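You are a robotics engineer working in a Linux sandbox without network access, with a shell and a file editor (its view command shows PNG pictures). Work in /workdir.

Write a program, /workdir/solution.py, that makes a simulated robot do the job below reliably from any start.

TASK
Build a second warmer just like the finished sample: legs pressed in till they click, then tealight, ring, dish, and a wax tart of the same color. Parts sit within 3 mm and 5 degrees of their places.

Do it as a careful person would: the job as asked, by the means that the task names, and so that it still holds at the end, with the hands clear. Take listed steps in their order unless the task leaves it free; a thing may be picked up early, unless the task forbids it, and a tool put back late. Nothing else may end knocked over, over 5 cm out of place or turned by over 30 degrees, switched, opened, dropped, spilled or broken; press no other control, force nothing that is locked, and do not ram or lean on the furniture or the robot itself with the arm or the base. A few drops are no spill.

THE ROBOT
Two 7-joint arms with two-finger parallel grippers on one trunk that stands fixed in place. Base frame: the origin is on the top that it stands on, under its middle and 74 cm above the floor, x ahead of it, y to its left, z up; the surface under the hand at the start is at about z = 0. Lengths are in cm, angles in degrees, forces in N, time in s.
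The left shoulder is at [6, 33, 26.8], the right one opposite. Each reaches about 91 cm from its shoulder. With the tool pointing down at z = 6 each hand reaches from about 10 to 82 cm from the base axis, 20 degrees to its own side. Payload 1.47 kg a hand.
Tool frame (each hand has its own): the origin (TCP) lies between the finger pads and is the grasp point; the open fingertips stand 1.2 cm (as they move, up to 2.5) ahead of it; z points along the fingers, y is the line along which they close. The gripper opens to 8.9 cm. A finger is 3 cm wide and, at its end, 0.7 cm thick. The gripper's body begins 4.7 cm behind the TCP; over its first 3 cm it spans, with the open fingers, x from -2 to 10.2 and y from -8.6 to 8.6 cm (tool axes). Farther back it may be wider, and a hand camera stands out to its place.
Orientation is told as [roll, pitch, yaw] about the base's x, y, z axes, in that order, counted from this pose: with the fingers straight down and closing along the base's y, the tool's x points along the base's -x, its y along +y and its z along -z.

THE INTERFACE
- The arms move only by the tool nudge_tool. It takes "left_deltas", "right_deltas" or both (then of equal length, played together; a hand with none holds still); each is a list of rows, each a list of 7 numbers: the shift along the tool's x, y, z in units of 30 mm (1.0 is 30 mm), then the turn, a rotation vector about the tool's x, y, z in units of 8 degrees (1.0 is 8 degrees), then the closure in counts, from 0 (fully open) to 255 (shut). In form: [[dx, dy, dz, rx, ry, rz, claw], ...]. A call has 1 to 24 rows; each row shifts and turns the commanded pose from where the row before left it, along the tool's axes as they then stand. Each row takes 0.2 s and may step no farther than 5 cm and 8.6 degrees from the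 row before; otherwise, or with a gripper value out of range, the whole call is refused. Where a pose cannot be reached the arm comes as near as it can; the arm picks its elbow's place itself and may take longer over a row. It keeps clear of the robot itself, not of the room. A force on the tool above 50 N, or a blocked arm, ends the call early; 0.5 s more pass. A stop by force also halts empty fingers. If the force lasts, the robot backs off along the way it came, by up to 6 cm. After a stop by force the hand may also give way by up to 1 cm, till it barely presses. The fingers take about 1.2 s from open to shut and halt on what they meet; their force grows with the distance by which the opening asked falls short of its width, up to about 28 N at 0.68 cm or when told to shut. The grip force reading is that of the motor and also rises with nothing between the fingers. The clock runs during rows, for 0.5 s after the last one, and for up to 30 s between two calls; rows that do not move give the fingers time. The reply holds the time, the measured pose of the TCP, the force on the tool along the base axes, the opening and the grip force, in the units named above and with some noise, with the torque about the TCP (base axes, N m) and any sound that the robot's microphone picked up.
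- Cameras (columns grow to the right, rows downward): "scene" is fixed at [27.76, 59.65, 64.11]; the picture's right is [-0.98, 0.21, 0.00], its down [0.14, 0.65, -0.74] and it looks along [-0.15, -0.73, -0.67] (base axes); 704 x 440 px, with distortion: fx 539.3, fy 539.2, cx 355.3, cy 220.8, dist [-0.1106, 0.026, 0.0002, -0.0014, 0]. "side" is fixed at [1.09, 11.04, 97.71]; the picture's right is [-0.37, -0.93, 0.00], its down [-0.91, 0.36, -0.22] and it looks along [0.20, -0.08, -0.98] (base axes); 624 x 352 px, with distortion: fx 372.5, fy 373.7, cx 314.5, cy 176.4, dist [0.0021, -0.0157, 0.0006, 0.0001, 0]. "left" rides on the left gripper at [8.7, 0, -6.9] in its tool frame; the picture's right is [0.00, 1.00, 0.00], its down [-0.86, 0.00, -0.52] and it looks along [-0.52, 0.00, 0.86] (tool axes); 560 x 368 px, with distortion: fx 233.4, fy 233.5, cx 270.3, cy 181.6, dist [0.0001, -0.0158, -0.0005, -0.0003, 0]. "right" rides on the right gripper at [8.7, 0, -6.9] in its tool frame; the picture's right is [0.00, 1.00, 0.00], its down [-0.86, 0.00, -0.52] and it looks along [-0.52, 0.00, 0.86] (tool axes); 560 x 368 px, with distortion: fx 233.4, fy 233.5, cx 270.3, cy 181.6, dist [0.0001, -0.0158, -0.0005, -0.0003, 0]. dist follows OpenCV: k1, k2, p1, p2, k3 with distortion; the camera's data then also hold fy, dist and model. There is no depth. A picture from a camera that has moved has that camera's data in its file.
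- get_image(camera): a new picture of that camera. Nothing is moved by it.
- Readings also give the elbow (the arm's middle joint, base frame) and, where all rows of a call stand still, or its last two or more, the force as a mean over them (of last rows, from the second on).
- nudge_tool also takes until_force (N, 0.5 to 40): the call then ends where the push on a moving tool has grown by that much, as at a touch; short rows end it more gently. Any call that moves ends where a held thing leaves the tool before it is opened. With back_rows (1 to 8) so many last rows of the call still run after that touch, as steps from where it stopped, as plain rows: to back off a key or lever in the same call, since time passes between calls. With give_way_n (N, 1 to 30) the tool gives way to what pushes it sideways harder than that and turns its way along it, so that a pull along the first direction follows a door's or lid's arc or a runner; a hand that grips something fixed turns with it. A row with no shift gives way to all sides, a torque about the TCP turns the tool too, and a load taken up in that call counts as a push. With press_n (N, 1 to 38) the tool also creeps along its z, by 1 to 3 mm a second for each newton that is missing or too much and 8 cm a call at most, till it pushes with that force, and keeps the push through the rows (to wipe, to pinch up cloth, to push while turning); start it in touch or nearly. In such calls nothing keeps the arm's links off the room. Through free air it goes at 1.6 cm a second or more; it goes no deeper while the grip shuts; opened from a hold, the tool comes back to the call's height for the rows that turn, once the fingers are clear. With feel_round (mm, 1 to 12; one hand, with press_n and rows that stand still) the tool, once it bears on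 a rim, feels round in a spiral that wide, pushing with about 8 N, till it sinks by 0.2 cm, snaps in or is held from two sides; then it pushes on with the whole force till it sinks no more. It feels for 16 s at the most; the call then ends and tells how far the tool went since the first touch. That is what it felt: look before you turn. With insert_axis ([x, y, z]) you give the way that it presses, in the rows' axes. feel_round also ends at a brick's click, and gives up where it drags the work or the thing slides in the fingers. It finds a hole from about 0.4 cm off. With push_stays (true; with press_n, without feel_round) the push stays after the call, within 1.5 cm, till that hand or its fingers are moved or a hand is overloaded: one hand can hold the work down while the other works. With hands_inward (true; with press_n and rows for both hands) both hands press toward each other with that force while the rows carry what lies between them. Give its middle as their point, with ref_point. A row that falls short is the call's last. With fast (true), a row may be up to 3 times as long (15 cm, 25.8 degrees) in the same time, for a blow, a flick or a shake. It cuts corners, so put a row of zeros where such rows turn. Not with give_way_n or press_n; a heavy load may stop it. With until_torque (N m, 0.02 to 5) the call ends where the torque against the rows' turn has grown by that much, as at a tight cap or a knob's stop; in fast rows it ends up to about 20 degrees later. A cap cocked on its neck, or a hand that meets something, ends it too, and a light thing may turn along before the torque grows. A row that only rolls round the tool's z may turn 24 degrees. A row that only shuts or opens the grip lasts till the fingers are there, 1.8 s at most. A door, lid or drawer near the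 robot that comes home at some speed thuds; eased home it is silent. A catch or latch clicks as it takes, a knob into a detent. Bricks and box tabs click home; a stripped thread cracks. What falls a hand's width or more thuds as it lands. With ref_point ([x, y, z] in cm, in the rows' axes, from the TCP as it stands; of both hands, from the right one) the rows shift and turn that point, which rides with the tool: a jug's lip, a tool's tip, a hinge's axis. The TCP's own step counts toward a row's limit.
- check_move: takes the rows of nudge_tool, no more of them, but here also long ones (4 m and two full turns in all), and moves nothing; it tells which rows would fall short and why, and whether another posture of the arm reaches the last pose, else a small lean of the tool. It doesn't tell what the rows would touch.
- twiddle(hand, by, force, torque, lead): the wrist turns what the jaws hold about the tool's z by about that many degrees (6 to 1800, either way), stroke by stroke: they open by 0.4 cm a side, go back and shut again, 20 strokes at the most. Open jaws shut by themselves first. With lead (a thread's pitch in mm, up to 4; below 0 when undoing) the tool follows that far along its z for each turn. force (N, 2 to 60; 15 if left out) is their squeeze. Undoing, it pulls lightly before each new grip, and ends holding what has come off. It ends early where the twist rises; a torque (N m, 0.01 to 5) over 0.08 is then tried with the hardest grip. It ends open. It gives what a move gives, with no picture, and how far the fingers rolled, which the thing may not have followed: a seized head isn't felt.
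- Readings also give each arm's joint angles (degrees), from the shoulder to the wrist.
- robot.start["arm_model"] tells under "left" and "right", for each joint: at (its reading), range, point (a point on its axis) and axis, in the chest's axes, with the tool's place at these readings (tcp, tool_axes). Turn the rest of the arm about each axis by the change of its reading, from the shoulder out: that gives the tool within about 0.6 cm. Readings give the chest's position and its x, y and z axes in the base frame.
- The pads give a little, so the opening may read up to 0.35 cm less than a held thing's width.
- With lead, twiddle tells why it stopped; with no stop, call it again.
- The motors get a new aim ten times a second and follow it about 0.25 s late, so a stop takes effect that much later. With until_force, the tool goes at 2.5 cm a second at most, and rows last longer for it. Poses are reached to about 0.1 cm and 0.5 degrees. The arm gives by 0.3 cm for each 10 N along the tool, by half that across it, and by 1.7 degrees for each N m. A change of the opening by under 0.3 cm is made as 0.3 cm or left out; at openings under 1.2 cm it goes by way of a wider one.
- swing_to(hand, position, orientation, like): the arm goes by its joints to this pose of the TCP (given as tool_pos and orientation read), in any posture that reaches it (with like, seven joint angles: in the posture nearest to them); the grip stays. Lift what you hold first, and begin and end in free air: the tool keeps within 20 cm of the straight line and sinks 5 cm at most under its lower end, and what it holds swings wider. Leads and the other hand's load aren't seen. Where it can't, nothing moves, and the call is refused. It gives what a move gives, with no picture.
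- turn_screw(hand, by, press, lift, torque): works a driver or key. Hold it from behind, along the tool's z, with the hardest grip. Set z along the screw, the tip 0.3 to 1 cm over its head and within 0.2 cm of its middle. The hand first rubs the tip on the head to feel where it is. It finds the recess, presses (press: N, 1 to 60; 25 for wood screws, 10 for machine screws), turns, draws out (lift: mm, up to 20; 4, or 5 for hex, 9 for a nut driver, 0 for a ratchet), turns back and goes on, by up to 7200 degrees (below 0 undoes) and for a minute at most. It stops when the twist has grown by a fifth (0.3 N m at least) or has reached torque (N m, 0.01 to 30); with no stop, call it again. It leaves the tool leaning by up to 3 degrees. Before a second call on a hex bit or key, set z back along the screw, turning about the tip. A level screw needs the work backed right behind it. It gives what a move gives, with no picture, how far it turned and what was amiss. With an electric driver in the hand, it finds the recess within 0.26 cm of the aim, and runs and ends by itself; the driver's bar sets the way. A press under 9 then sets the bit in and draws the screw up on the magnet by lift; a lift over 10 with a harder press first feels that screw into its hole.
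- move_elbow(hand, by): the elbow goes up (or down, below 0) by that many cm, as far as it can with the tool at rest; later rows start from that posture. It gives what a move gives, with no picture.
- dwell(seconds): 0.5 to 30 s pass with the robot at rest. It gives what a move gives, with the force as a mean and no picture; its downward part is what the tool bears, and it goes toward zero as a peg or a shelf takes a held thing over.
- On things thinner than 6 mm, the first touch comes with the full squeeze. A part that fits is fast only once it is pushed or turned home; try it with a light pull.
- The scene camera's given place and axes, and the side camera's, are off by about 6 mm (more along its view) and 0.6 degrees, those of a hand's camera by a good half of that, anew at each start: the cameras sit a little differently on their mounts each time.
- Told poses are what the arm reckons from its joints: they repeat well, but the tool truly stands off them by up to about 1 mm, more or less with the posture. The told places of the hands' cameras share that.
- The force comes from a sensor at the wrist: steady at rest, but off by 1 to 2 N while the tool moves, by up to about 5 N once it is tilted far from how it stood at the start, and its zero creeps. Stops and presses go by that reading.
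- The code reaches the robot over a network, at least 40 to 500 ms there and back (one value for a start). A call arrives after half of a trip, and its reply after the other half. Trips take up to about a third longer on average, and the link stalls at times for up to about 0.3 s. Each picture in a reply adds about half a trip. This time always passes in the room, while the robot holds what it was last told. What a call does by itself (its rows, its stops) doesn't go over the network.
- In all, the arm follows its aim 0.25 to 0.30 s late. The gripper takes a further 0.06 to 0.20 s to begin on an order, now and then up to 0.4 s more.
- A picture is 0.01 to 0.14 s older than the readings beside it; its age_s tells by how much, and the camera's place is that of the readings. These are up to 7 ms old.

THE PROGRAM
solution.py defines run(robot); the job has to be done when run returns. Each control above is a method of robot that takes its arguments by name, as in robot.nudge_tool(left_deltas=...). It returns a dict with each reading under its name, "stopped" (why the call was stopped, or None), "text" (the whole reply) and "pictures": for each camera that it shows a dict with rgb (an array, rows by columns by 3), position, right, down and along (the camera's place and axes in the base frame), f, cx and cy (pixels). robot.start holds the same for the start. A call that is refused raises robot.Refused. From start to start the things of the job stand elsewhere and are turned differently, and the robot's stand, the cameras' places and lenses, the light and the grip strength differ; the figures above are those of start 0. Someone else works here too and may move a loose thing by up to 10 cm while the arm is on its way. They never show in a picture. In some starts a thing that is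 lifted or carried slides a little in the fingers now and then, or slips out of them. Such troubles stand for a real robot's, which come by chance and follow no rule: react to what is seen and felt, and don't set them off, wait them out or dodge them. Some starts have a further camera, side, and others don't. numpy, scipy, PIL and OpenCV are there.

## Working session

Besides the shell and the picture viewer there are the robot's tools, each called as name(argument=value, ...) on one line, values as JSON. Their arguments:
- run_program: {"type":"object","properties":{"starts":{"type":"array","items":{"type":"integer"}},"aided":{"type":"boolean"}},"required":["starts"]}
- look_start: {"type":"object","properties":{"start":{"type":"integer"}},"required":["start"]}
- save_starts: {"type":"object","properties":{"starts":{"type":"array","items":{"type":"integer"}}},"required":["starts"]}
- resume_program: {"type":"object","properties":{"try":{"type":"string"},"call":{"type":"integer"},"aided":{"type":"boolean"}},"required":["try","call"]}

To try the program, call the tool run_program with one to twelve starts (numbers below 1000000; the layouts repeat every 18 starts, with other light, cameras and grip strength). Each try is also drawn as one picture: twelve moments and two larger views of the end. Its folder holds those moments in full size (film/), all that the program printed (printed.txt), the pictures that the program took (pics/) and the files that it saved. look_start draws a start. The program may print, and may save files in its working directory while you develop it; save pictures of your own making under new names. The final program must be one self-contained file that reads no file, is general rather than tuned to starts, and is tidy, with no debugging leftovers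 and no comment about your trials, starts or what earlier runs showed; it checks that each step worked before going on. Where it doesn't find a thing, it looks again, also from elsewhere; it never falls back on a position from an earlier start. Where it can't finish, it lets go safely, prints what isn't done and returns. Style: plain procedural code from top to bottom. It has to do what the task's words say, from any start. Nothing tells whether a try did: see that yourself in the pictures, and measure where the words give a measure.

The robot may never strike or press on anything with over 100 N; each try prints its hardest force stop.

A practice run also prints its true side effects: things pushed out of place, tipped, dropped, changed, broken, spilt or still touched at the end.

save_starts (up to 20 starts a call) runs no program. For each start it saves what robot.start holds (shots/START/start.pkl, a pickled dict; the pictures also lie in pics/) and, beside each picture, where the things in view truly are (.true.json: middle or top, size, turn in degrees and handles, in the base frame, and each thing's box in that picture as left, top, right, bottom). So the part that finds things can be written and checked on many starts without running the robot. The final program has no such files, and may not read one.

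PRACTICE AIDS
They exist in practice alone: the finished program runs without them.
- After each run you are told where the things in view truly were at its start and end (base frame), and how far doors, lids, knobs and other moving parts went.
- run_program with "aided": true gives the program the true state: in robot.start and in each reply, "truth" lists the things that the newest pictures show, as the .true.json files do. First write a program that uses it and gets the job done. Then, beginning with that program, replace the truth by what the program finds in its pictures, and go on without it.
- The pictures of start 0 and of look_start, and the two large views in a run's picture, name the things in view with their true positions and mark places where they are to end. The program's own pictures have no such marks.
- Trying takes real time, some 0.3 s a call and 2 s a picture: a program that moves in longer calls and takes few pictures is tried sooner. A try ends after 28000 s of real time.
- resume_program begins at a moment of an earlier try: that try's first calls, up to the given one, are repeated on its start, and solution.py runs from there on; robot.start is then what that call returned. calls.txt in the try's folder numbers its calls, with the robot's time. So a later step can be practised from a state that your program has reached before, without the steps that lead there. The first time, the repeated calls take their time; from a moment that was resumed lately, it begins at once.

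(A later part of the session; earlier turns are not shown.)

```bash
cd /workdir && ls dev && wc -l dev/p*.py && cat dev/build.py && cat dev/p0_head.py dev/p1_motion.py
```

```text
base0.py
build.py
cam.py
collect_solution.py
ds.py
e_cal.py
e_fit.py
e_rad.py
e_spot.py
e_tart.py
e_tart2.py
e_tip.py
e_tip2.py
e_tip3.py
e_tip4.py
e_work.py
ed.py
end.py
final_err.py
flags.sh
lab.py
lg.sh
lg2.sh
mont.py
p0_head.py
p1_motion.py
p2_see.py
p3_plan.py
p4_job.py
p9_dev.py
t_collect.py
t_probe.py
t_reach.py
t_survey.py
v.png
v_bulk.py
x_drop.py
x_flip.py
x_resume.py
x_shove.py
x_tip.py
x_tip2.py
  108 dev/p0_head.py
  168 dev/p1_motion.py
  358 dev/p2_see.py
  312 dev/p3_plan.py
  920 dev/p4_job.py
   66 dev/p9_dev.py
 1932 total
import sys,re
parts=['p0_head','p1_motion','p2_see','p3_plan','p4_job']
s=''.join(open(f'/workdir/dev/{n}.py').read() for n in parts)
if 'final' in sys.argv: s=''.join(l for l in s.splitlines(True) if not l.rstrip().endswith('# dev'))
else:
    s+=open('/workdir/dev/p9_dev.py').read()+'\n_DROP={}\n'+'\n'.join(sys.argv[1:])+'\n'
compile(s,'solution.py','exec'); open('/workdir/solution.py','w').write(s); print(len(s.splitlines()),'lines')
"""Build a wax warmer like the sample: three legs, tealight, ring, dish and a matching wax tart.

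Lengths are in cm and angles in degrees.  A pose is a pair (position, axes), with the axes as
the columns of a matrix.  Everything is found with the two hand cameras.
"""
from collections import namedtuple
from contextlib import suppress
from itertools import product
from types import SimpleNamespace

import cv2
import numpy as np
from scipy import ndimage
from scipy.spatial.transform import Rotation

# The robot
HANDS = ("right", "left")
SIDE = {"left": 1, "right": -1}
SHOULDER = {"left": np.array([6.0, 33.0, 26.8]), "right": np.array([6.0, -33.0, 26.8])}
TOOL_DOWN = np.diag([-1.0, 1.0, -1.0])
CAMERA_AT = np.array([8.7, 0.0, -6.9])
CAMERA_ALONG = np.array([-0.517, 0.0, 0.856])
FULL_OPENING = 8.87
WRIST_RADIUS = 5.2
ROBOT_FEET = ((0, 0), (6, 33), (6, -33))
ROBOT_BALLS = np.array([(0, 0, 1, 4.9), (4.6, 1.4, 9, 1.9), (4.6, -1.4, 9, 1.9), (1.5, 0, 8, 3.2)]
                       + [(-1.5, 0, height, 2.5) for height in range(10, 60, 3)]
                       + [(6, y, height, 4.4) for y in (33, -33) for height in range(2, 28, 3)])
PARKING = ((12.0, 80.0, 255), (20.0, 62.0, 230))
SURVEY_VIEWS = ((34, 8, 0), (36, 40, 150), (34, 24, 210), (30, 50, 270))
MOUNT_SPREAD = np.array([0.4, 0.4, 0.7, 0.007, 0.007, 0.007])
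UP = np.array([0.0, 0.0, 1.0])
WORK_AREA = ((-2, 78), (-82, 70))
CELL = 0.3

# The parts.  A part's pose is that of the middle of its foot; seat is the foot's height in the
# finished warmer.  The fingers take it depth below its top, open to gape and then reading width.
# From hover above the seat, the camera sees both the held part and the warmer.
Part = namedtuple("Part", "radius height seat depth gape width hover")
PARTS = {
    "leg": Part(0.8, 9.2, 1.7, 4.0, 3.2, 1.2, 3.5),
    "tealight": Part(1.9, 2.1, 1.65, 1.0, 5.4, 3.73, 11.5),
    "ring": Part(4.5, 0.8, 9.6, 0.68, 4.0, 2.45, 9.5),
    "dish": Part(3.0, 2.6, 8.8, 1.0, 7.4, 5.9, 8.5),
    "tart": Part(1.5, 1.7, 9.3, 0.9, 4.6, 2.95, 7.0),
}
LEG_SHOULDER = 7.9
END_GRIPS = ((0.3, -35), (0.3, -25), (0.0, -12), (-0.3, 0), (0.0, 12), (0.6, 25),
             (8.4, -35), (8.4, -25), (9.0, -12), (8.6, 0), (9.5, 0), (8.8, 12), (8.6, 25))
FINGER_STOP = {"dish": 10.4, "tart": 11.05}
BULK_HEIGHT = 27.0

# How things look from afar.  Each zone is a ring round the thing's axis: its height, inner and
# outer radius, a kind of surface, and the shares of that surface that count as wrong and as right.
LOOKS = {
    "sample": [(15, 0, 1.1, "colored", 0.2, 0.8), (15, 3.3, 4.2, "grey", 0.2, 0.7), (15.3, 1.9, 3.0, "grey", 0.3, 0.8)],
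    "base": [(2.4, 0, 5.2, "dark", 0.4, 0.9), (2.4, 6.2, 7.5, "dark", 0.8, 0.25)],
    "ring": [(1.2, 2.8, 4.2, "dark", 0.3, 0.85), (1.2, 0, 1.9, "dark", 0.8, 0.25), (1.2, 5.0, 6.0, "dark", 0.8, 0.25)],
    "dish": [(2.4, 0, 1.9, "white", 0.1, 0.6), (2.4, 2.1, 2.9, "white", 0.2, 0.8), (2.4, 3.6, 4.6, "white", 0.5, 0.1),
             (2.4, 0, 2.5, "brass", 0.1, 0.02)],
    "tealight": [(1.9, 0, 1.5, "white", 0.3, 0.9), (1.9, 2.1, 3.0, "white", 0.5, 0.1)],
    "tart": [(1.5, 0, 1.2, "wax", 0.2, 0.9), (1.5, 2.2, 3.0, "wax", 0.5, 0.1)],
    "leg": [(3.5, 0, 0.5, "brass", 0.05, 0.5), (6, 0, 0.5, "brass", 0.05, 0.5), (8.5, 0, 0.5, "brass", 0.05, 0.5),
            (6, 1.3, 2.2, "brass", 0.6, 0.35), (2, 1.2, 2.3, "white", 0.1, 0.4)],
    "dropped tealight": [(2.6, 0, 1.0, "grey", 0.3, 0.8), (2.6, 2.7, 3.7, "grey", 0.5, 0.15)],
    "fallen leg": [(0.7, 0, 0.45, "brass", 0.2, 0.7), (0.7, 3, 4, "brass", 0.02, 0.1), (0.7, 1.3, 3.8, "wood", 0.2, 0.6)],
}

# How things look from near.  An edge is the outline of a profile of (radius, height) turned round
# an upright axis.  Inside it the channel is higher (sign 1) or lower (-1) than outside, or either (0).
# It may count only on its near or far side, or only when seen from above or below.
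Edge = namedtuple("Edge", "profile channel sign side at weight solid face", defaults=(0, 0, (0, 0, 0), 1.0, False, 0))
NEAR, FAR, ABOVE, BELOW = 1, -1, 1, -1
HOLES = [(3.6, 0.0, 0.0), (-1.8, 3.118, 0.0), (-1.8, -3.118, 0.0)]
LEG_PROFILE = ((0.78, 0.7), (0.78, 0.9), (0.58, 1.3), (0.58, 7.9), (0.28, 7.9), (0.28, 8.7), (0.08, 9.2))
EDGES = {
    "base": [Edge(((5.48, 2.4),), "blue", 1, FAR), Edge(((5.48, 2.4),), "light", 0, NEAR),
             Edge(((1.98, 2.4),), "light", -1, FAR, weight=0.5)]
            + [Edge(((0.41, 2.4),), "light", -1, at=hole, weight=3.0) for hole in HOLES],
    "leg": [Edge(LEG_PROFILE, "blue", -1, solid=True), Edge(LEG_PROFILE[:2], "blue", -1, NEAR, weight=2.0)],
    "tealight": [Edge(((1.69, 1.95),), "light", 1)],
    "ring": [Edge(((2.5, 0.8),), "light", 1, NEAR), Edge(((2.5, 0.0),), "light", 1, FAR)]
            + [Edge(((0.35, 0.8),), "light", -1, at=hole, weight=2.0) for hole in HOLES]
            + [Edge(((4.5, 0.0), (4.5, 0.8)), "light", -1)],
    "dish": [Edge(((2.69, 2.6),), "light", -1), Edge(((3.0, 2.6),), "light", 1)],
    "tart": [Edge(((1.215, 0.0), (1.425, 1.7)), "tint", 1)],
}

# The same for parts that have been dropped, and the tilts at which they can come to rest.
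DROPPED_EDGES = {
    "tealight": [Edge(((1.9, 0.0), (1.9, 2.1)), "light", weight=0.5),
                 Edge(((1.85, 0.0),), "blue", weight=0.5, face=BELOW),
                 Edge(((1.75, 0.0),), "light", weight=0.5, face=BELOW),
                 Edge(((1.69, 1.95),), "light", face=ABOVE),
                 Edge(((0.08, 2.0), (0.08, 2.6)), "light", -1, weight=6.0, face=ABOVE)],
    "dish": [Edge(((3.0, 1.6), (3.0, 2.6)), "light", 1),
             Edge(((2.69, 2.6),), "light", -1, face=ABOVE),
             Edge(((1.5, 0.0),), "light", face=BELOW)],
    "tart": [Edge(((1.15, 0.0), (1.42, 0.6), (1.45, 1.7)), "tint", 1)],
}
LANDINGS = {"tealight": (0, 90, 180), "dish": (0, 180), "tart": (0, 69, 90, 180)}

now = SimpleNamespace()


class Setback(Exception):
    """A step did not work out; the text tells what was amiss."""


# ---------------------------------------------------------------- poses

def turn(axis, degrees):
    return Rotation.from_euler(axis, degrees, degrees=True).as_matrix()


def spin(vector):
    return Rotation.from_rotvec(vector).as_matrix()


def spin_between(first, second):
    """Rotation vector, in the first axes, that leads to the second."""
    return Rotation.from_matrix(first.T @ second).as_rotvec()


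def unit(vector):
    return vector / (np.linalg.norm(vector) + 1e-9)


def bearing(vector):
    return float(np.degrees(np.arctan2(vector[1], vector[0])))


def heading(degrees):
    return np.array([np.cos(np.radians(degrees)), np.sin(np.radians(degrees)), 0.0])


def gap(first, second):
    """Distance between two points, seen from above."""
    return float(np.hypot(first[0] - second[0], first[1] - second[1]))


def chain(outer, inner):
    return outer[0] + outer[1] @ inner[0], outer[1] @ inner[1]


def place(pose, points):
    return pose[0] + np.asarray(points, float) @ pose[1].T


def inverse(pose):
    return -pose[1].T @ pose[0], pose[1].T


def raised(pose, height):
    return pose[0] + height * UP, pose[1]


def backed(pose, distance):
    return pose[0] - distance * pose[1][:, 2], pose[1]


def lying(position, direction):
    """The pose of a part that lies with its axis in this direction and its x axis upward."""
    across = unit(np.cross(direction, UP))
    return position, np.array([np.cross(across, direction), across, direction]).T


def tool_axes(yaw, lean=0.0):
    """Fingers down and camera behind; a lean above 0 tips the fingers toward the camera's side."""
    return turn("z", yaw) @ turn("y", lean) @ TOOL_DOWN


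def tool_yaw(axes):
    return bearing(axes[:, 1]) - 90


def tip_length(opening):
    """How far the fingertips stand ahead of the TCP."""
    return float(np.interp(opening, [0, 2, 3.8, 5, 6, 7.5, 8.9], [2.5, 2.55, 2.47, 2.33, 2.15, 1.77, 1.25]))


def wrist_wind(hand, pose, near=180.0):
    """Turn of the wrist: its joint ends at 0 and 360, where the camera faces the shoulder."""
    wrist = pose[0] - 24.7 * pose[1][:, 2]
    wind = SIDE[hand] * (tool_yaw(pose[1]) - bearing(wrist - SHOULDER[hand]))
    return near + (wind - near + 180) % 360 - 180


def wrist_balls(hand, pose):
    """Points along the wrist's pitch axis, whose housing stands out toward the shoulder."""
    along, joint = pose[1][:, 2], pose[0] - 24.7 * pose[1][:, 2]
    across = unit(np.cross(along, (SHOULDER[hand] - joint) * [1, 1, 0]))
    return joint + 7.6 * np.cross(across, along) + np.outer((0, -4.5, 4.5), across)


def wrist_fold(reach, along):
    """How well the hand is folded back from the line of the forearm; near 0 the wrist may flip over."""
    length, outward = np.linalg.norm(reach), unit(reach * [1, 1, 0])
    slope = np.arcsin(reach[2] / length) - np.arccos(np.clip((344 + length ** 2) / (70.2 * length), -1, 1)) - 0.22
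    return along @ (np.sin(slope) * outward - np.cos(slope) * UP) + 0.5 * abs(along @ np.cross(UP, outward))


def strain(hand, pose):
    """How awkward a pose is for the arm: 0 when easy, infinite when out of the question."""
    reach, wind = wrist_balls(hand, pose)[0] - SHOULDER[hand], abs(wrist_wind(hand, pose) - 180)
    length = np.linalg.norm(reach)
    if not 10.4 < length < 63.5 or wind > 168:
        return np.inf
    fold = wrist_fold(reach, pose[1][:, 2])
    if fold < 0.1:
        return np.inf
    return max(0, length - 57) / 4 + max(0, 20 - length) / 4 + max(0, wind - 140) / 15 + 5 * max(0, 0.3 - fold)


# ---------------------------------------------------------------- moving

def measured(hand):
    angles = now.reading[hand + "_orientation"]
    return np.array(now.reading[hand + "_tool_pos"], float), turn("xyz", angles) @ TOOL_DOWN


def opening(hand):
    return now.reading[hand + "_gripper_width"]


def rows_through(hand, poses, step, swing):
    """Rows that lead from the hand's aim through the poses, each within step and swing."""
    rows, (position, axes) = [], now.aim[hand]
    for next_position, next_axes in poses:
        shift, twist = next_position - position, spin_between(axes, next_axes)
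        count = int(max(np.linalg.norm(shift) / step, np.degrees(np.linalg.norm(twist)) / swing)) + 1
        for _ in range(count):
            row = np.r_[axes.T @ shift / count / 3, np.degrees(twist) / count / 8]
            rows.append([float(value) for value in row] + [now.claw[hand]])
            axes = axes @ spin(twist / count)
        position, axes = next_position, next_axes
    return rows


def play(hand, rows, **options):
    now.parked.discard(hand)
    now.reading = now.robot.nudge_tool(**{hand + "_deltas": rows}, **options)
    now.clicked = now.clicked or any(sound in str(now.reading.get("heard")) for sound in ("snap", "click"))
    return now.reading


def move(hand, poses, step=4.5, **options):
    """Go through the poses in straight lines, and tell whether the last one was reached."""
    rows = rows_through(hand, poses, step, 8.0)
    for first in range(0, len(rows), 24):
        if play(hand, rows[first:first + 24], **options)["stopped"]:
            break
    goal, (position, axes) = poses[-1], measured(hand)
    twist = spin_between(goal[1], axes)
    arrived = (not now.reading["stopped"] and np.linalg.norm(position - goal[0]) < 0.5
               and np.linalg.norm(twist) < np.radians(3))
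    # The joints settle a little off their aim each time, so the aim follows the readings only slowly.
    trust = 0.35 if arrived and np.linalg.norm(position - goal[0]) < 0.2 else 1.0
    now.aim[hand] = goal[0] + trust * (position - goal[0]), goal[1] @ spin(trust * twist)
    return arrived


def nudge(hand, shift, twist):
    """One short step from wherever the hand is told to be: a shift by the base axes, a turn by its own."""
    row = np.r_[measured(hand)[1].T @ shift / 3, np.degrees(twist) / 8]
    play(hand, [[float(value) for value in row] + [now.claw[hand]]])
    now.aim[hand] = measured(hand)


def closure(width):
    return int(np.interp(width, [0, 0.8, 1.89, 5.41, 7.21, FULL_OPENING], [255, 230, 200, 100, 50, 0]))


def set_opening(hand, width):
    now.claw[hand] = closure(width)
    play(hand, [[0, 0, 0, 0, 0, 0, now.claw[hand]]])
```

```bash
cd /workdir && sed -n 1,420p dev/p4_job.py
```

```text
# ---------------------------------------------------------------- finding the things

def survey():
    """Look over the whole table with both hands, each time from other places, and note where things seem to be."""
    shift = (0, 1, -1)[now.surveys % 3]
    now.surveys += 1
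    pictures = []
    for hand in HANDS:
        for x, y, yaw in SURVEY_VIEWS:
            position = np.array([x + 3 * shift, (y - 4 * shift) * SIDE[hand], 38.0])
            if go_to(hand, (position, tool_axes((yaw + 12 * shift) * SIDE[hand], 25))):
                pictures.append(look(hand))
    if not pictures:
        raise Setback("the hands could not look over the table")
    now.overview = pictures
    samples = [position for _, position in spot("sample", now.overview) if not now.filled or gap(position, now.base[0]) > 9]
    if not samples:
        raise Setback("the sample was not found")
    now.sample = samples[0]
    now.wax = wax_color(now.overview, now.sample + 15 * UP) if now.wax is None else now.wax
    if now.wax is None:
        raise Setback("the color of the sample's tart could not be told")
    found = {name: loose_spots(name, now.overview) for name in ("base", "fallen leg", *PARTS)}
    if not found["base"] and not now.base:
        raise Setback("the base was not found")
    now.standing = [position for score, position in found["leg"] if score > 0.3]
    found["leg"] += [(0.3 * score, position) for score, position in found.pop("fallen leg")]
    now.sightings = {name: likeliest(name, spots) for name, spots in found.items()}
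    now.base = now.base or (now.sightings["base"][0], np.eye(3))
    now.bulk = map_bulky_things(now.overview, [now.sample, now.base[0], *now.sightings["base"][:1], *ROBOT_FEET])
    note("survey", now.sample, now.wax, "standing", len(now.standing), *[f"{k} {found[k][0][0]:.2f} {found[k][0][1][:2].round()}" for k in found if found[k] and k != "sample"])  # dev


def likeliest(name, spots):
    """The few best of these places; those that were searched in vain count less, those near a drop more."""
    def worth(spot):
        score, position = spot
        score *= 0.4 ** sum(kind == name and gap(position, other) < 5 for kind, other in now.searched)
        return score * (1 + 2 * any(kind == name and gap(position, other) < 25 for kind, other in now.drops))

    return [position for _, position in sorted(spots, key=worth, reverse=True)[:4]]


def forget(kind, position):
    now.sightings[kind] = [other for other in now.sightings[kind] if gap(other, position) > 2.5]


def expect(kind, position):
    """Make this the first place at which a part of this kind is looked for."""
    forget(kind, position)
    now.sightings[kind].insert(0, position * [1, 1, 0])


def is_loose(position, name):
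    """Whether a thing seen here is on its own, rather than a part of the sample, the robot or the work."""
    in_work = name != "base" and now.filled and gap(position, now.base[0]) < 5
    in_robot = name != "fallen leg" and min(gap(position, foot) for foot in ROBOT_FEET) < 6.5
    return gap(position, now.sample) > 6.5 and not in_work and not in_robot


def was_dropped(kind):
    return any(other == kind for other, _ in now.drops)


def loose_spots(name, pictures, middle=(35, 0), reach=100):
    """Like spot, for things that are on their own."""
    looks = "dropped tealight" if name == "tealight" and was_dropped(name) else name
    return [(score, position) for score, position in spot(looks, pictures, middle, reach) if is_loose(position, name)]


def moved_edges(edges, offset):
    return [edge._replace(at=tuple(np.add(edge.at, offset))) for edge in edges]


def work_edges(with_dish=True):
    """The edges of the warmer as far as it is built, from the bottom up."""
    gone = [HOLES[hole] for hole in now.filled]
    edges = [edge for edge in EDGES["base"] if edge.at not in gone]
    if "tealight" in now.placed:
        edges = edges[:2] + moved_edges(EDGES["tealight"], PARTS["tealight"].seat * UP)
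    for hole in gone:
        edges += moved_edges(EDGES["leg"], hole + PARTS["leg"].seat * UP)
    if "ring" in now.placed:
        edges += [Edge(((4.5, 9.6), (4.5, 10.4)), "blue", 1, FAR, solid=True), Edge(((4.5, 10.4),), "light", 0, NEAR)]
        edges += [Edge(((0.33, 10.4),), "light", -1, at=hole, weight=2.0) for hole in HOLES]
        edges += [Edge(((2.5, 10.4),), "light", 0)] * ("dish" not in now.placed)
    if "dish" in now.placed and with_dish:
        edges += moved_edges(EDGES["dish"], PARTS["dish"].seat * UP)
    return edges


def measure_work(picture):
    """Measure the warmer near where it stood before, and tell whether it was there."""
    quality, pose = fit(work_edges(), [picture], [(now.base[0] * [1, 1, 0], now.base[1])], (0.5, 0.5, 0.1, 0, 0, 3))
    note("work", quality, pose[0], bearing(pose[1][:, 0]) % 120, truth="base")  # dev
    now.lost = quality < 0.42
    now.base = now.base if now.lost else pose
    return not now.lost


def find_work():
    """Find the base, with all that is on it, wherever it stands now."""
    hands = [hand for hand in HANDS if not now.load or hand != now.load.hand]
    for attempt in range(4):
        for position in [now.base[0]] + now.sightings["base"][:2] * (attempt > 1):
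            picture = look_at(position + 3 * UP, 26 + 4 * attempt, hands, (effort, at_wind(90), effort, at_wind(270))[attempt])
            if measure_work(picture):
                return
            for _, guess in loose_spots("base", [picture], position, 14)[:2]:
                quality, pose = fit_any_turn(work_edges(), [picture], [(guess, np.eye(3))], (1, 1, 0.3, 0, 0, 10))
                note("find work", quality, pose[0], bearing(pose[1][:, 0]) % 120, truth="base")  # dev
                if quality > 0.55:
                    now.base, now.lost = pose, False
                    return
        if attempt:
            survey()
    raise Setback("the base was not found")


def calibrate(hand):
    """Learn how the camera truly sits on the hand, from the base seen at four turns of the wrist."""
    pictures = [look_at(now.base[0] + 2.4 * UP, distance, [hand], at_wind(wind))
                for wind, distance in ((50, 17), (135, 24), (225, 17), (310, 24))]
    flat = now.base[0] * [1, 1, 0], now.base[1]
    quality, pose = refine(EDGES["base"], pictures, flat, (1, 1, 0, 0, 0, 10), 22, calibrate=True)
    note("calibrate", hand, quality, now.mount[hand], pose[0], truth="base")  # dev
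    if quality < 0.75:
        now.mount[hand], now.lost = np.zeros(6), True
        raise Setback("the views of the base do not agree")
    now.base = pose
    now.calibrated.add(hand)


def get_ready():
    if not now.base:
        survey()
    if now.lost:
        find_work()
    for hand in HANDS[::-1]:
        if hand not in now.calibrated:
            calibrate(hand)


def tilt_of(pose):
    return float(np.degrees(np.arccos(np.clip(pose[1][2, 2], -1, 1))))


def is_upright(pose):
    return tilt_of(pose) < 37


def is_lying(pose):
    return 37 <= tilt_of(pose) < 143


def resting(kind, tilt):
    """The pose of a part that rests on the table at the origin, with its top tipped this far toward -x."""
    part, axes = PARTS[kind], turn("y", -tilt)
    return (part.radius if 45 < tilt < 135 else part.height / 2) * UP - part.height / 2 * axes[:, 2], axes


def middle_of(kind, pose):
    return place(pose, PARTS[kind].height / 2 * UP)


def leeway(kind, pose):
    """How freely a loose part's pose may be fitted: most parts stand flat on the table."""
    if kind == "ring" or pose[0][2] > 1.5 or not is_upright(pose):
        return 0.5, 0.5, 0.2, 2, 2, 3
    return 0.5, 0.5, 0, 0, 0, 0


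def spots_near(kind, picture, near):
    return sorted(loose_spots(kind, [picture], near, 13), key=lambda entry: gap(entry[1], near) / 40 - entry[0])


def recognize(kind, picture, near):
    """The pose of a loose part in the picture, within reach of a position, or None."""
    for _, position in spots_near(kind, picture, near)[:3]:
        if kind == "ring":
            guesses = [(position + height * UP, np.eye(3)) for height in (0, 1)]
            guesses += [(position + 0.6 * UP, spin(0.15 * heading(way))) for way in range(0, 360, 45)]
            quality, pose = fit_any_turn(EDGES[kind], [picture], guesses, (1, 1, 0.6, 5, 5, 10))
        else:
            guess = position + (1.3 if kind == "leg" else 0) * UP, np.eye(3)
            quality, pose = fit(EDGES[kind], [picture], [guess], (1, 1, 0, 0, 0, 0))
        note("recognize", kind, quality, pose[0], truth=kind)  # dev
        if quality > (0.65 if kind == "leg" else 0.5):
            return pose
    return None


def recognize_dropped(kind, picture, near):
    """The pose of a part that may have landed any way up, or None, and pictures from all round it."""
    rests = [resting(kind, tilt) for tilt in LANDINGS[kind]]
    landings = [(rest, angle) for rest in rests for angle in range(0, 360, 30 if is_lying(rest) else 360)]
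    for position in [position for score, position in spots_near(kind, picture, near) if score > 0.2][:2]:
        pictures = [look_at(position + UP, 19, HANDS, from_side(position, heading(way))) for way in (0, 120, 240)]
        fits = [refine(DROPPED_EDGES[kind], pictures, chain((middle, turn("z", angle)), rest),
                       (1, 1, 0.1, 0, 0, 15) if is_lying(rest) else (1, 1, 0, 0, 0, 0), 10)
                for _, middle in loose_spots(kind, pictures, position, 4)[:1] for rest, angle in landings]
        quality, pose = max(fits, key=lambda result: result[0], default=(0, None))
        note("dropped", kind, quality, "rival", max([q for q, p in fits if p[1][:, 2] @ pose[1][:, 2] < 0.8], default=0), pose and tilt_of(pose), pose and pose[1][:, 2], pose and middle_of(kind, pose))  # dev
        if pose and quality > (0.35 if is_lying(pose) else 0.45):
            return pose, pictures
    return None, [picture]


def leg_stands_at(picture, pose):
    quality, seen = fit(EDGES["leg"], [without_standing_legs(picture)], [pose], (0.2, 0.2, 0.2, 3, 3, 0), 5)
    note("leg stands", quality, seen[0] - pose[0], pose[0])  # dev
    return quality > 0.6 and gap(seen[0], pose[0]) < 0.4


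def without_standing_legs(picture):
    """A copy of the picture in which the legs that stand in the block, the base and the sample are blanked out."""
    picture = SimpleNamespace(**{**vars(picture), "clear": picture.clear.copy()})
    for position in [leg * [1, 1, 0] for leg in now.standing] + [place(now.base, HOLES[hole]) for hole in now.filled]:
        cover(picture, cylinder(0.9, 2, 11) + position)
    cover(picture, cylinder(4.5, 5, 14) + now.sample)
    return picture


def recognize_fallen_leg(picture, near):
    """The pose of a leg that lies near this position, or None, and pictures from both its sides."""
    bar = brass_bar(without_standing_legs(picture), near, 16)
    if bar is None:
        return None, [picture]
    middle, side = bar.mean(0), unit(np.cross(bar[1] - bar[0], UP))
    pictures = [without_standing_legs(look_at(middle, 20, HANDS, from_side(middle, way))) for way in (side, -side)]
    bars = [brass_bar(picture, middle, 10) for picture in pictures]
    axes = [(bar.mean(0), unit(bar[1] - bar[0])) for bar in bars if bar is not None]
    if len(axes) == 2:
        axes.append(cross_bars(pictures, bars))
    guesses = [lying(middle - 4.3 * way, way) for middle, direction in axes for way in (direction, -direction)]
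    fits = [refine(EDGES["leg"], pictures, guess, (1, 1, 1, 10, 10, 10), 8) for guess in guesses]
    quality, pose = max(fits, key=lambda result: result[0], default=(0, None))
    note("fallen", *[round(q, 2) for q, _ in fits], pose and pose[1][:, 2], pose and place(pose, 4.6 * UP), truth=pose and "lying")  # dev
    return lying(pose[0], pose[1][:, 2]) if quality > 0.55 and not is_upright(pose) else None, pictures


def recognize_leg(picture, near, surveyed):
    """The same for any leg.  One that has dropped into a hole of the base stays there, to be pressed home."""
    for hole in set(range(3)) - set(now.filled) if gap(near, now.base[0]) < 15 else ():
        if leg_stands_at(picture, seat_pose("leg", hole)):
            now.filled.append(hole)
            now.clicked = False
            raise Setback("the leg has dropped into a hole of the base")
    others = [leg for leg in now.standing if gap(leg, near) > 1]
    if len(now.filled) + len(now.standing) < 3 and len(others) == len(now.standing):
        if now.vacated and leg_stands_at(picture, now.vacated):
            now.standing.append(now.vacated[0])
            return now.vacated, [picture]
        pose, pictures = recognize_fallen_leg(picture, near)
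        if pose:
            return pose, pictures
    pose = recognize("leg", picture, near)
    if surveyed and not pose:
        now.standing = others
    block_moved = pose and not surveyed and all(gap(leg, pose[0]) > 1.8 for leg in now.standing)
    return None if block_moved else pose, [picture]


def find_part(kind):
    """Look at a loose part from near; where it is gone, look again from farther, then everywhere.
    Gives its pose and the pictures of it."""
    for attempt in range(3):
        if attempt:
            find_work()
            survey()
        for position, distance in product(now.sightings[kind][:1 + attempt], (22, 34)):
            picture = look_at(position + PARTS[kind].height / 2 * UP, distance)
            forget(kind, position)
            if kind == "leg":
                pose, pictures = recognize_leg(picture, position, attempt > 0)
            elif kind in DROPPED_EDGES and was_dropped(kind):
                pose, pictures = recognize_dropped(kind, picture, position)
            else:
                pose, pictures = recognize(kind, picture, position), [picture]
            if pose:
                expect(kind, middle_of(kind, pose))
                return pose, pictures
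            now.searched.append((kind, position))
    raise Setback(f"the {kind} was not found")


# ---------------------------------------------------------------- choosing grips

def held_pose(kind, lean, side=1, twist=0):
    """Where an upright part is to sit in the tool frame.  Its x axis points to the camera's side;
    the ring is held by its wall, on either side and at a twist from midway between two holes."""
    part, axes = PARTS[kind], tool_axes(180, lean)
    tips = max(part.height - part.depth, 0.12 + 1.6 * abs(np.sin(np.radians(lean)))) * UP
    if kind == "ring":
        tips[1] = 3.25 * side
    elif kind == "leg":
        tips[0] = 1.5 * np.sin(np.radians(lean))
    else:
        tips[0] = 0.6 * np.sign(lean) if lean else 0.4 * (kind != "tart")
    held = inverse((tips - tip_length(part.width) * axes[:, 2], axes))
    return chain(held, (0 * UP, turn("z", 30 * side + twist))) if kind == "ring" else held


def fallen_hold(along, lean, yaw=0):
    """The same for a leg that lies on the table: it is taken this far from its foot, with the hand
    leaning toward its pin (above 0) or its foot, and with the camera toward its foot (yaw 0) or its pin."""
    axes = turn("y", lean) @ tool_axes(yaw)
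    tips = (along - 1.5 * np.cos(np.radians(lean)) * np.clip(lean / 25, -1, 1)) * heading(0)
    tool = off_the_table((tips - tip_length(PARTS["leg"].width) * axes[:, 2], axes), PARTS["leg"].width)
    return chain(inverse(tool), lying(0.68 * UP, heading(0)))


def tipped_hold(kind, tilt, lean):
    """The same for any other part that has tipped over.  A hand that leans far enough takes it
    in a corner of the pads, and can then give it a quarter turn toward upright."""
    axes = tool_axes(180 * (lean > 0), lean)
    corner = -1.6 * np.sign(lean), 0, tip_length(PARTS[kind].width)
    return chain(inverse((0.12 * UP - axes @ corner, axes)), resting(kind, tilt))


def grips(kind, pose):
    """The ways to take a part that is at this pose, as (cost, held pose, whether it is firm, tool poses)."""
    if kind == "leg" and not is_upright(pose):
        firm = product((2.8, 4.0, 5.2, 6.2, 7.2), (-50, -35, -18, 0, 18, 35, 45, 55))
        for (along, lean), yaw in product([*firm, *END_GRIPS], (0, 180)):
            held, cost = fallen_hold(along, lean, yaw), abs(along - 5.5) / 3 + min(abs(lean), abs(lean - 55)) / 25
            yield cost, held, (along, lean) not in END_GRIPS, [off_the_table(chain(pose, inverse(held)), 2.3)]
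        return
    if not is_upright(pose):
        holds = [(cost, tipped_hold(kind, tilt_of(pose), lean)) for cost, lean in ((0, 55), (1, 62), (1, -30), (2, -36), (20, 0))]
    elif kind == "ring":
        holds = [(abs(twist) / 40, held_pose(kind, 0, side, twist)) for side in (1, -1) for twist in (0, -30, 30)]
    else:
        holds = [(abs(lean) / 8, held_pose(kind, lean)) for lean in (0, 15, -15, 30, -30, 42)]
    for cost, held in holds:
        angles = range(0, 360, 360 if is_lying(pose) else 120 if kind == "ring" else 15)
        tools = [chain((pose[0], pose[1] @ turn("z", angle)), inverse(held)) for angle in angles]
        yield cost, held, True, tools
        for tool in tools if kind == "ring" and lean_of(tools[0]) > 4 else ():
            tips = place(tool, tip_length(PARTS[kind].width) * UP)
            level = tips + (tip_length(PARTS[kind].width) - 0.15) * UP, tool_axes(tool_yaw(tool[1]))
            if tips[2] > 1.0:
                yield cost + 6, chain(inverse(level), pose), True, [level]


def lean_of(pose):
    """How far the hand leans at this pose; of a held pose, how far it must lean for the part to be upright."""
    return 180 - tilt_of(pose)


def seats(kind, held):
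    """The ways to put a part that is held like this in its place, as (cost, hole, turn on the base)."""
    if lean_of(held) > {"leg": 60, "dish": 20}.get(kind, 8) or (kind == "leg" and inverse(held)[0][2] < 5.5):
        return []
    if kind == "leg":
        return [(0, hole, angle) for hole in range(3) if hole not in now.filled for angle in range(0, 360, 15)]
    if kind == "tart":
        return [(0, None, angle) for angle in range(0, 360, 15)]
    return [(0, None, angle) for angle in (0, 120, 240)] + [(2, None, angle) for angle in (60, 180, 300)] * (kind == "dish")


def seat_pose(kind, hole=None, angle=0):
    offset = PARTS[kind].seat * UP + (0 if hole is None else HOLES[hole])
    return chain(now.base, (offset, turn("z", angle)))


def seat_choices(hand, kind, held):
    """The seats that this hand might reach, as (cost, hand, hole, turn, tool pose)."""
    part, choices = PARTS[kind], []
    balls = obstacles(None if kind == "leg" else now.base[0])
    for cost, hole, angle in seats(kind, held):
        tool = chain(seat_pose(kind, hole, angle), inverse(held))
        cost += hazard(hand, tool, part.width + 1.5, balls) + strain(hand, raised(tool, part.hover))
        choices.append((cost + 6 * now.misses.count(hand) + abs(wrist_wind(hand, tool) - 180) / 200, hand, hole, angle, tool))
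    return choices


def seat_cost(hand, kind, held):
    return min((choice[0] for choice in seat_choices(hand, kind, held)), default=np.inf)


def can_seat(hand, kind, held):
    """Ask the robot whether this hand could bring a part that is held like this to its seat."""
    make_room(hand)
    return any(checked_route(hand, raised(tool, PARTS[kind].hover), [raised(tool, -0.8)])
               for *_, tool in shortlist(seat_choices(hand, kind, held), 12))


def spare_places(hand, kind, held):
    """Bare places where this hand could set the part down for a better grip, like seat_choices.
    The last resort is the place that it came from."""
    part, balls = PARTS[kind], obstacles()
    choices = [(40, hand, None, None, chain(now.load.source, inverse(held)))]
    if kind == "leg":
        rest, better = lying(np.array([-4.6, 0, 0.68]), heading(0)), fallen_hold(6.2, 55)
    else:
        tilt = next(tilt for tilt in (0, 90, 180) if lean_of(chain(resting(kind, tilt), inverse(held))) < 66 or tilt == 180)
        rest, better = resting(kind, tilt), tipped_hold(kind, tilt, 55) if tilt else held_pose(kind, 0)
    takers = {other: min(seat_cost(other, kind, better if kind == "leg" else held_pose(kind, 0)), 20) for other in HANDS}
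    room = np.vstack([circle(radius, 0.5)[::3] for radius in np.arange(1, max(part.radius, -rest[0][0]) + 4)])
    for x, y in product(range(22, 52, 4), range(-44, 45, 4)):
        position = np.array([x, y, 0.0])
        distance, crowding = gap(position, now.base[0]), 30 * clutter(now.overview, room + position).mean()
        if distance < 13 or crowding > 6:
            continue
        crowding += 2 * sum(gap(position, spare) < 6 for spare in now.spares)
        poses = [chain((position, turn("z", angle)), rest) for angle in range(0, 360, 45)]
        onward = [min(takers[other] + approach_hazard(other, chain(pose, inverse(better)), part.gape, balls) for other in HANDS)
                  for pose in poses]
        for pose, again in zip(poses, onward if is_lying(rest) else [min(onward)] * len(poses)):
            tool = off_the_table(chain(pose, inverse(held)), part.gape)
            cost = crowding + distance / 30 + min(again, 25) + hazard(hand, tool, part.gape, balls)
            choices.append((cost + abs(wrist_wind(hand, tool) - 180) / 200, hand, None, None, tool))
    return choices


def approach_hazard(hand, tool, width, balls):
    return hazard(hand, tool, width, balls) + hazard(hand, backed(tool, 7.5), width, balls) / 2
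```

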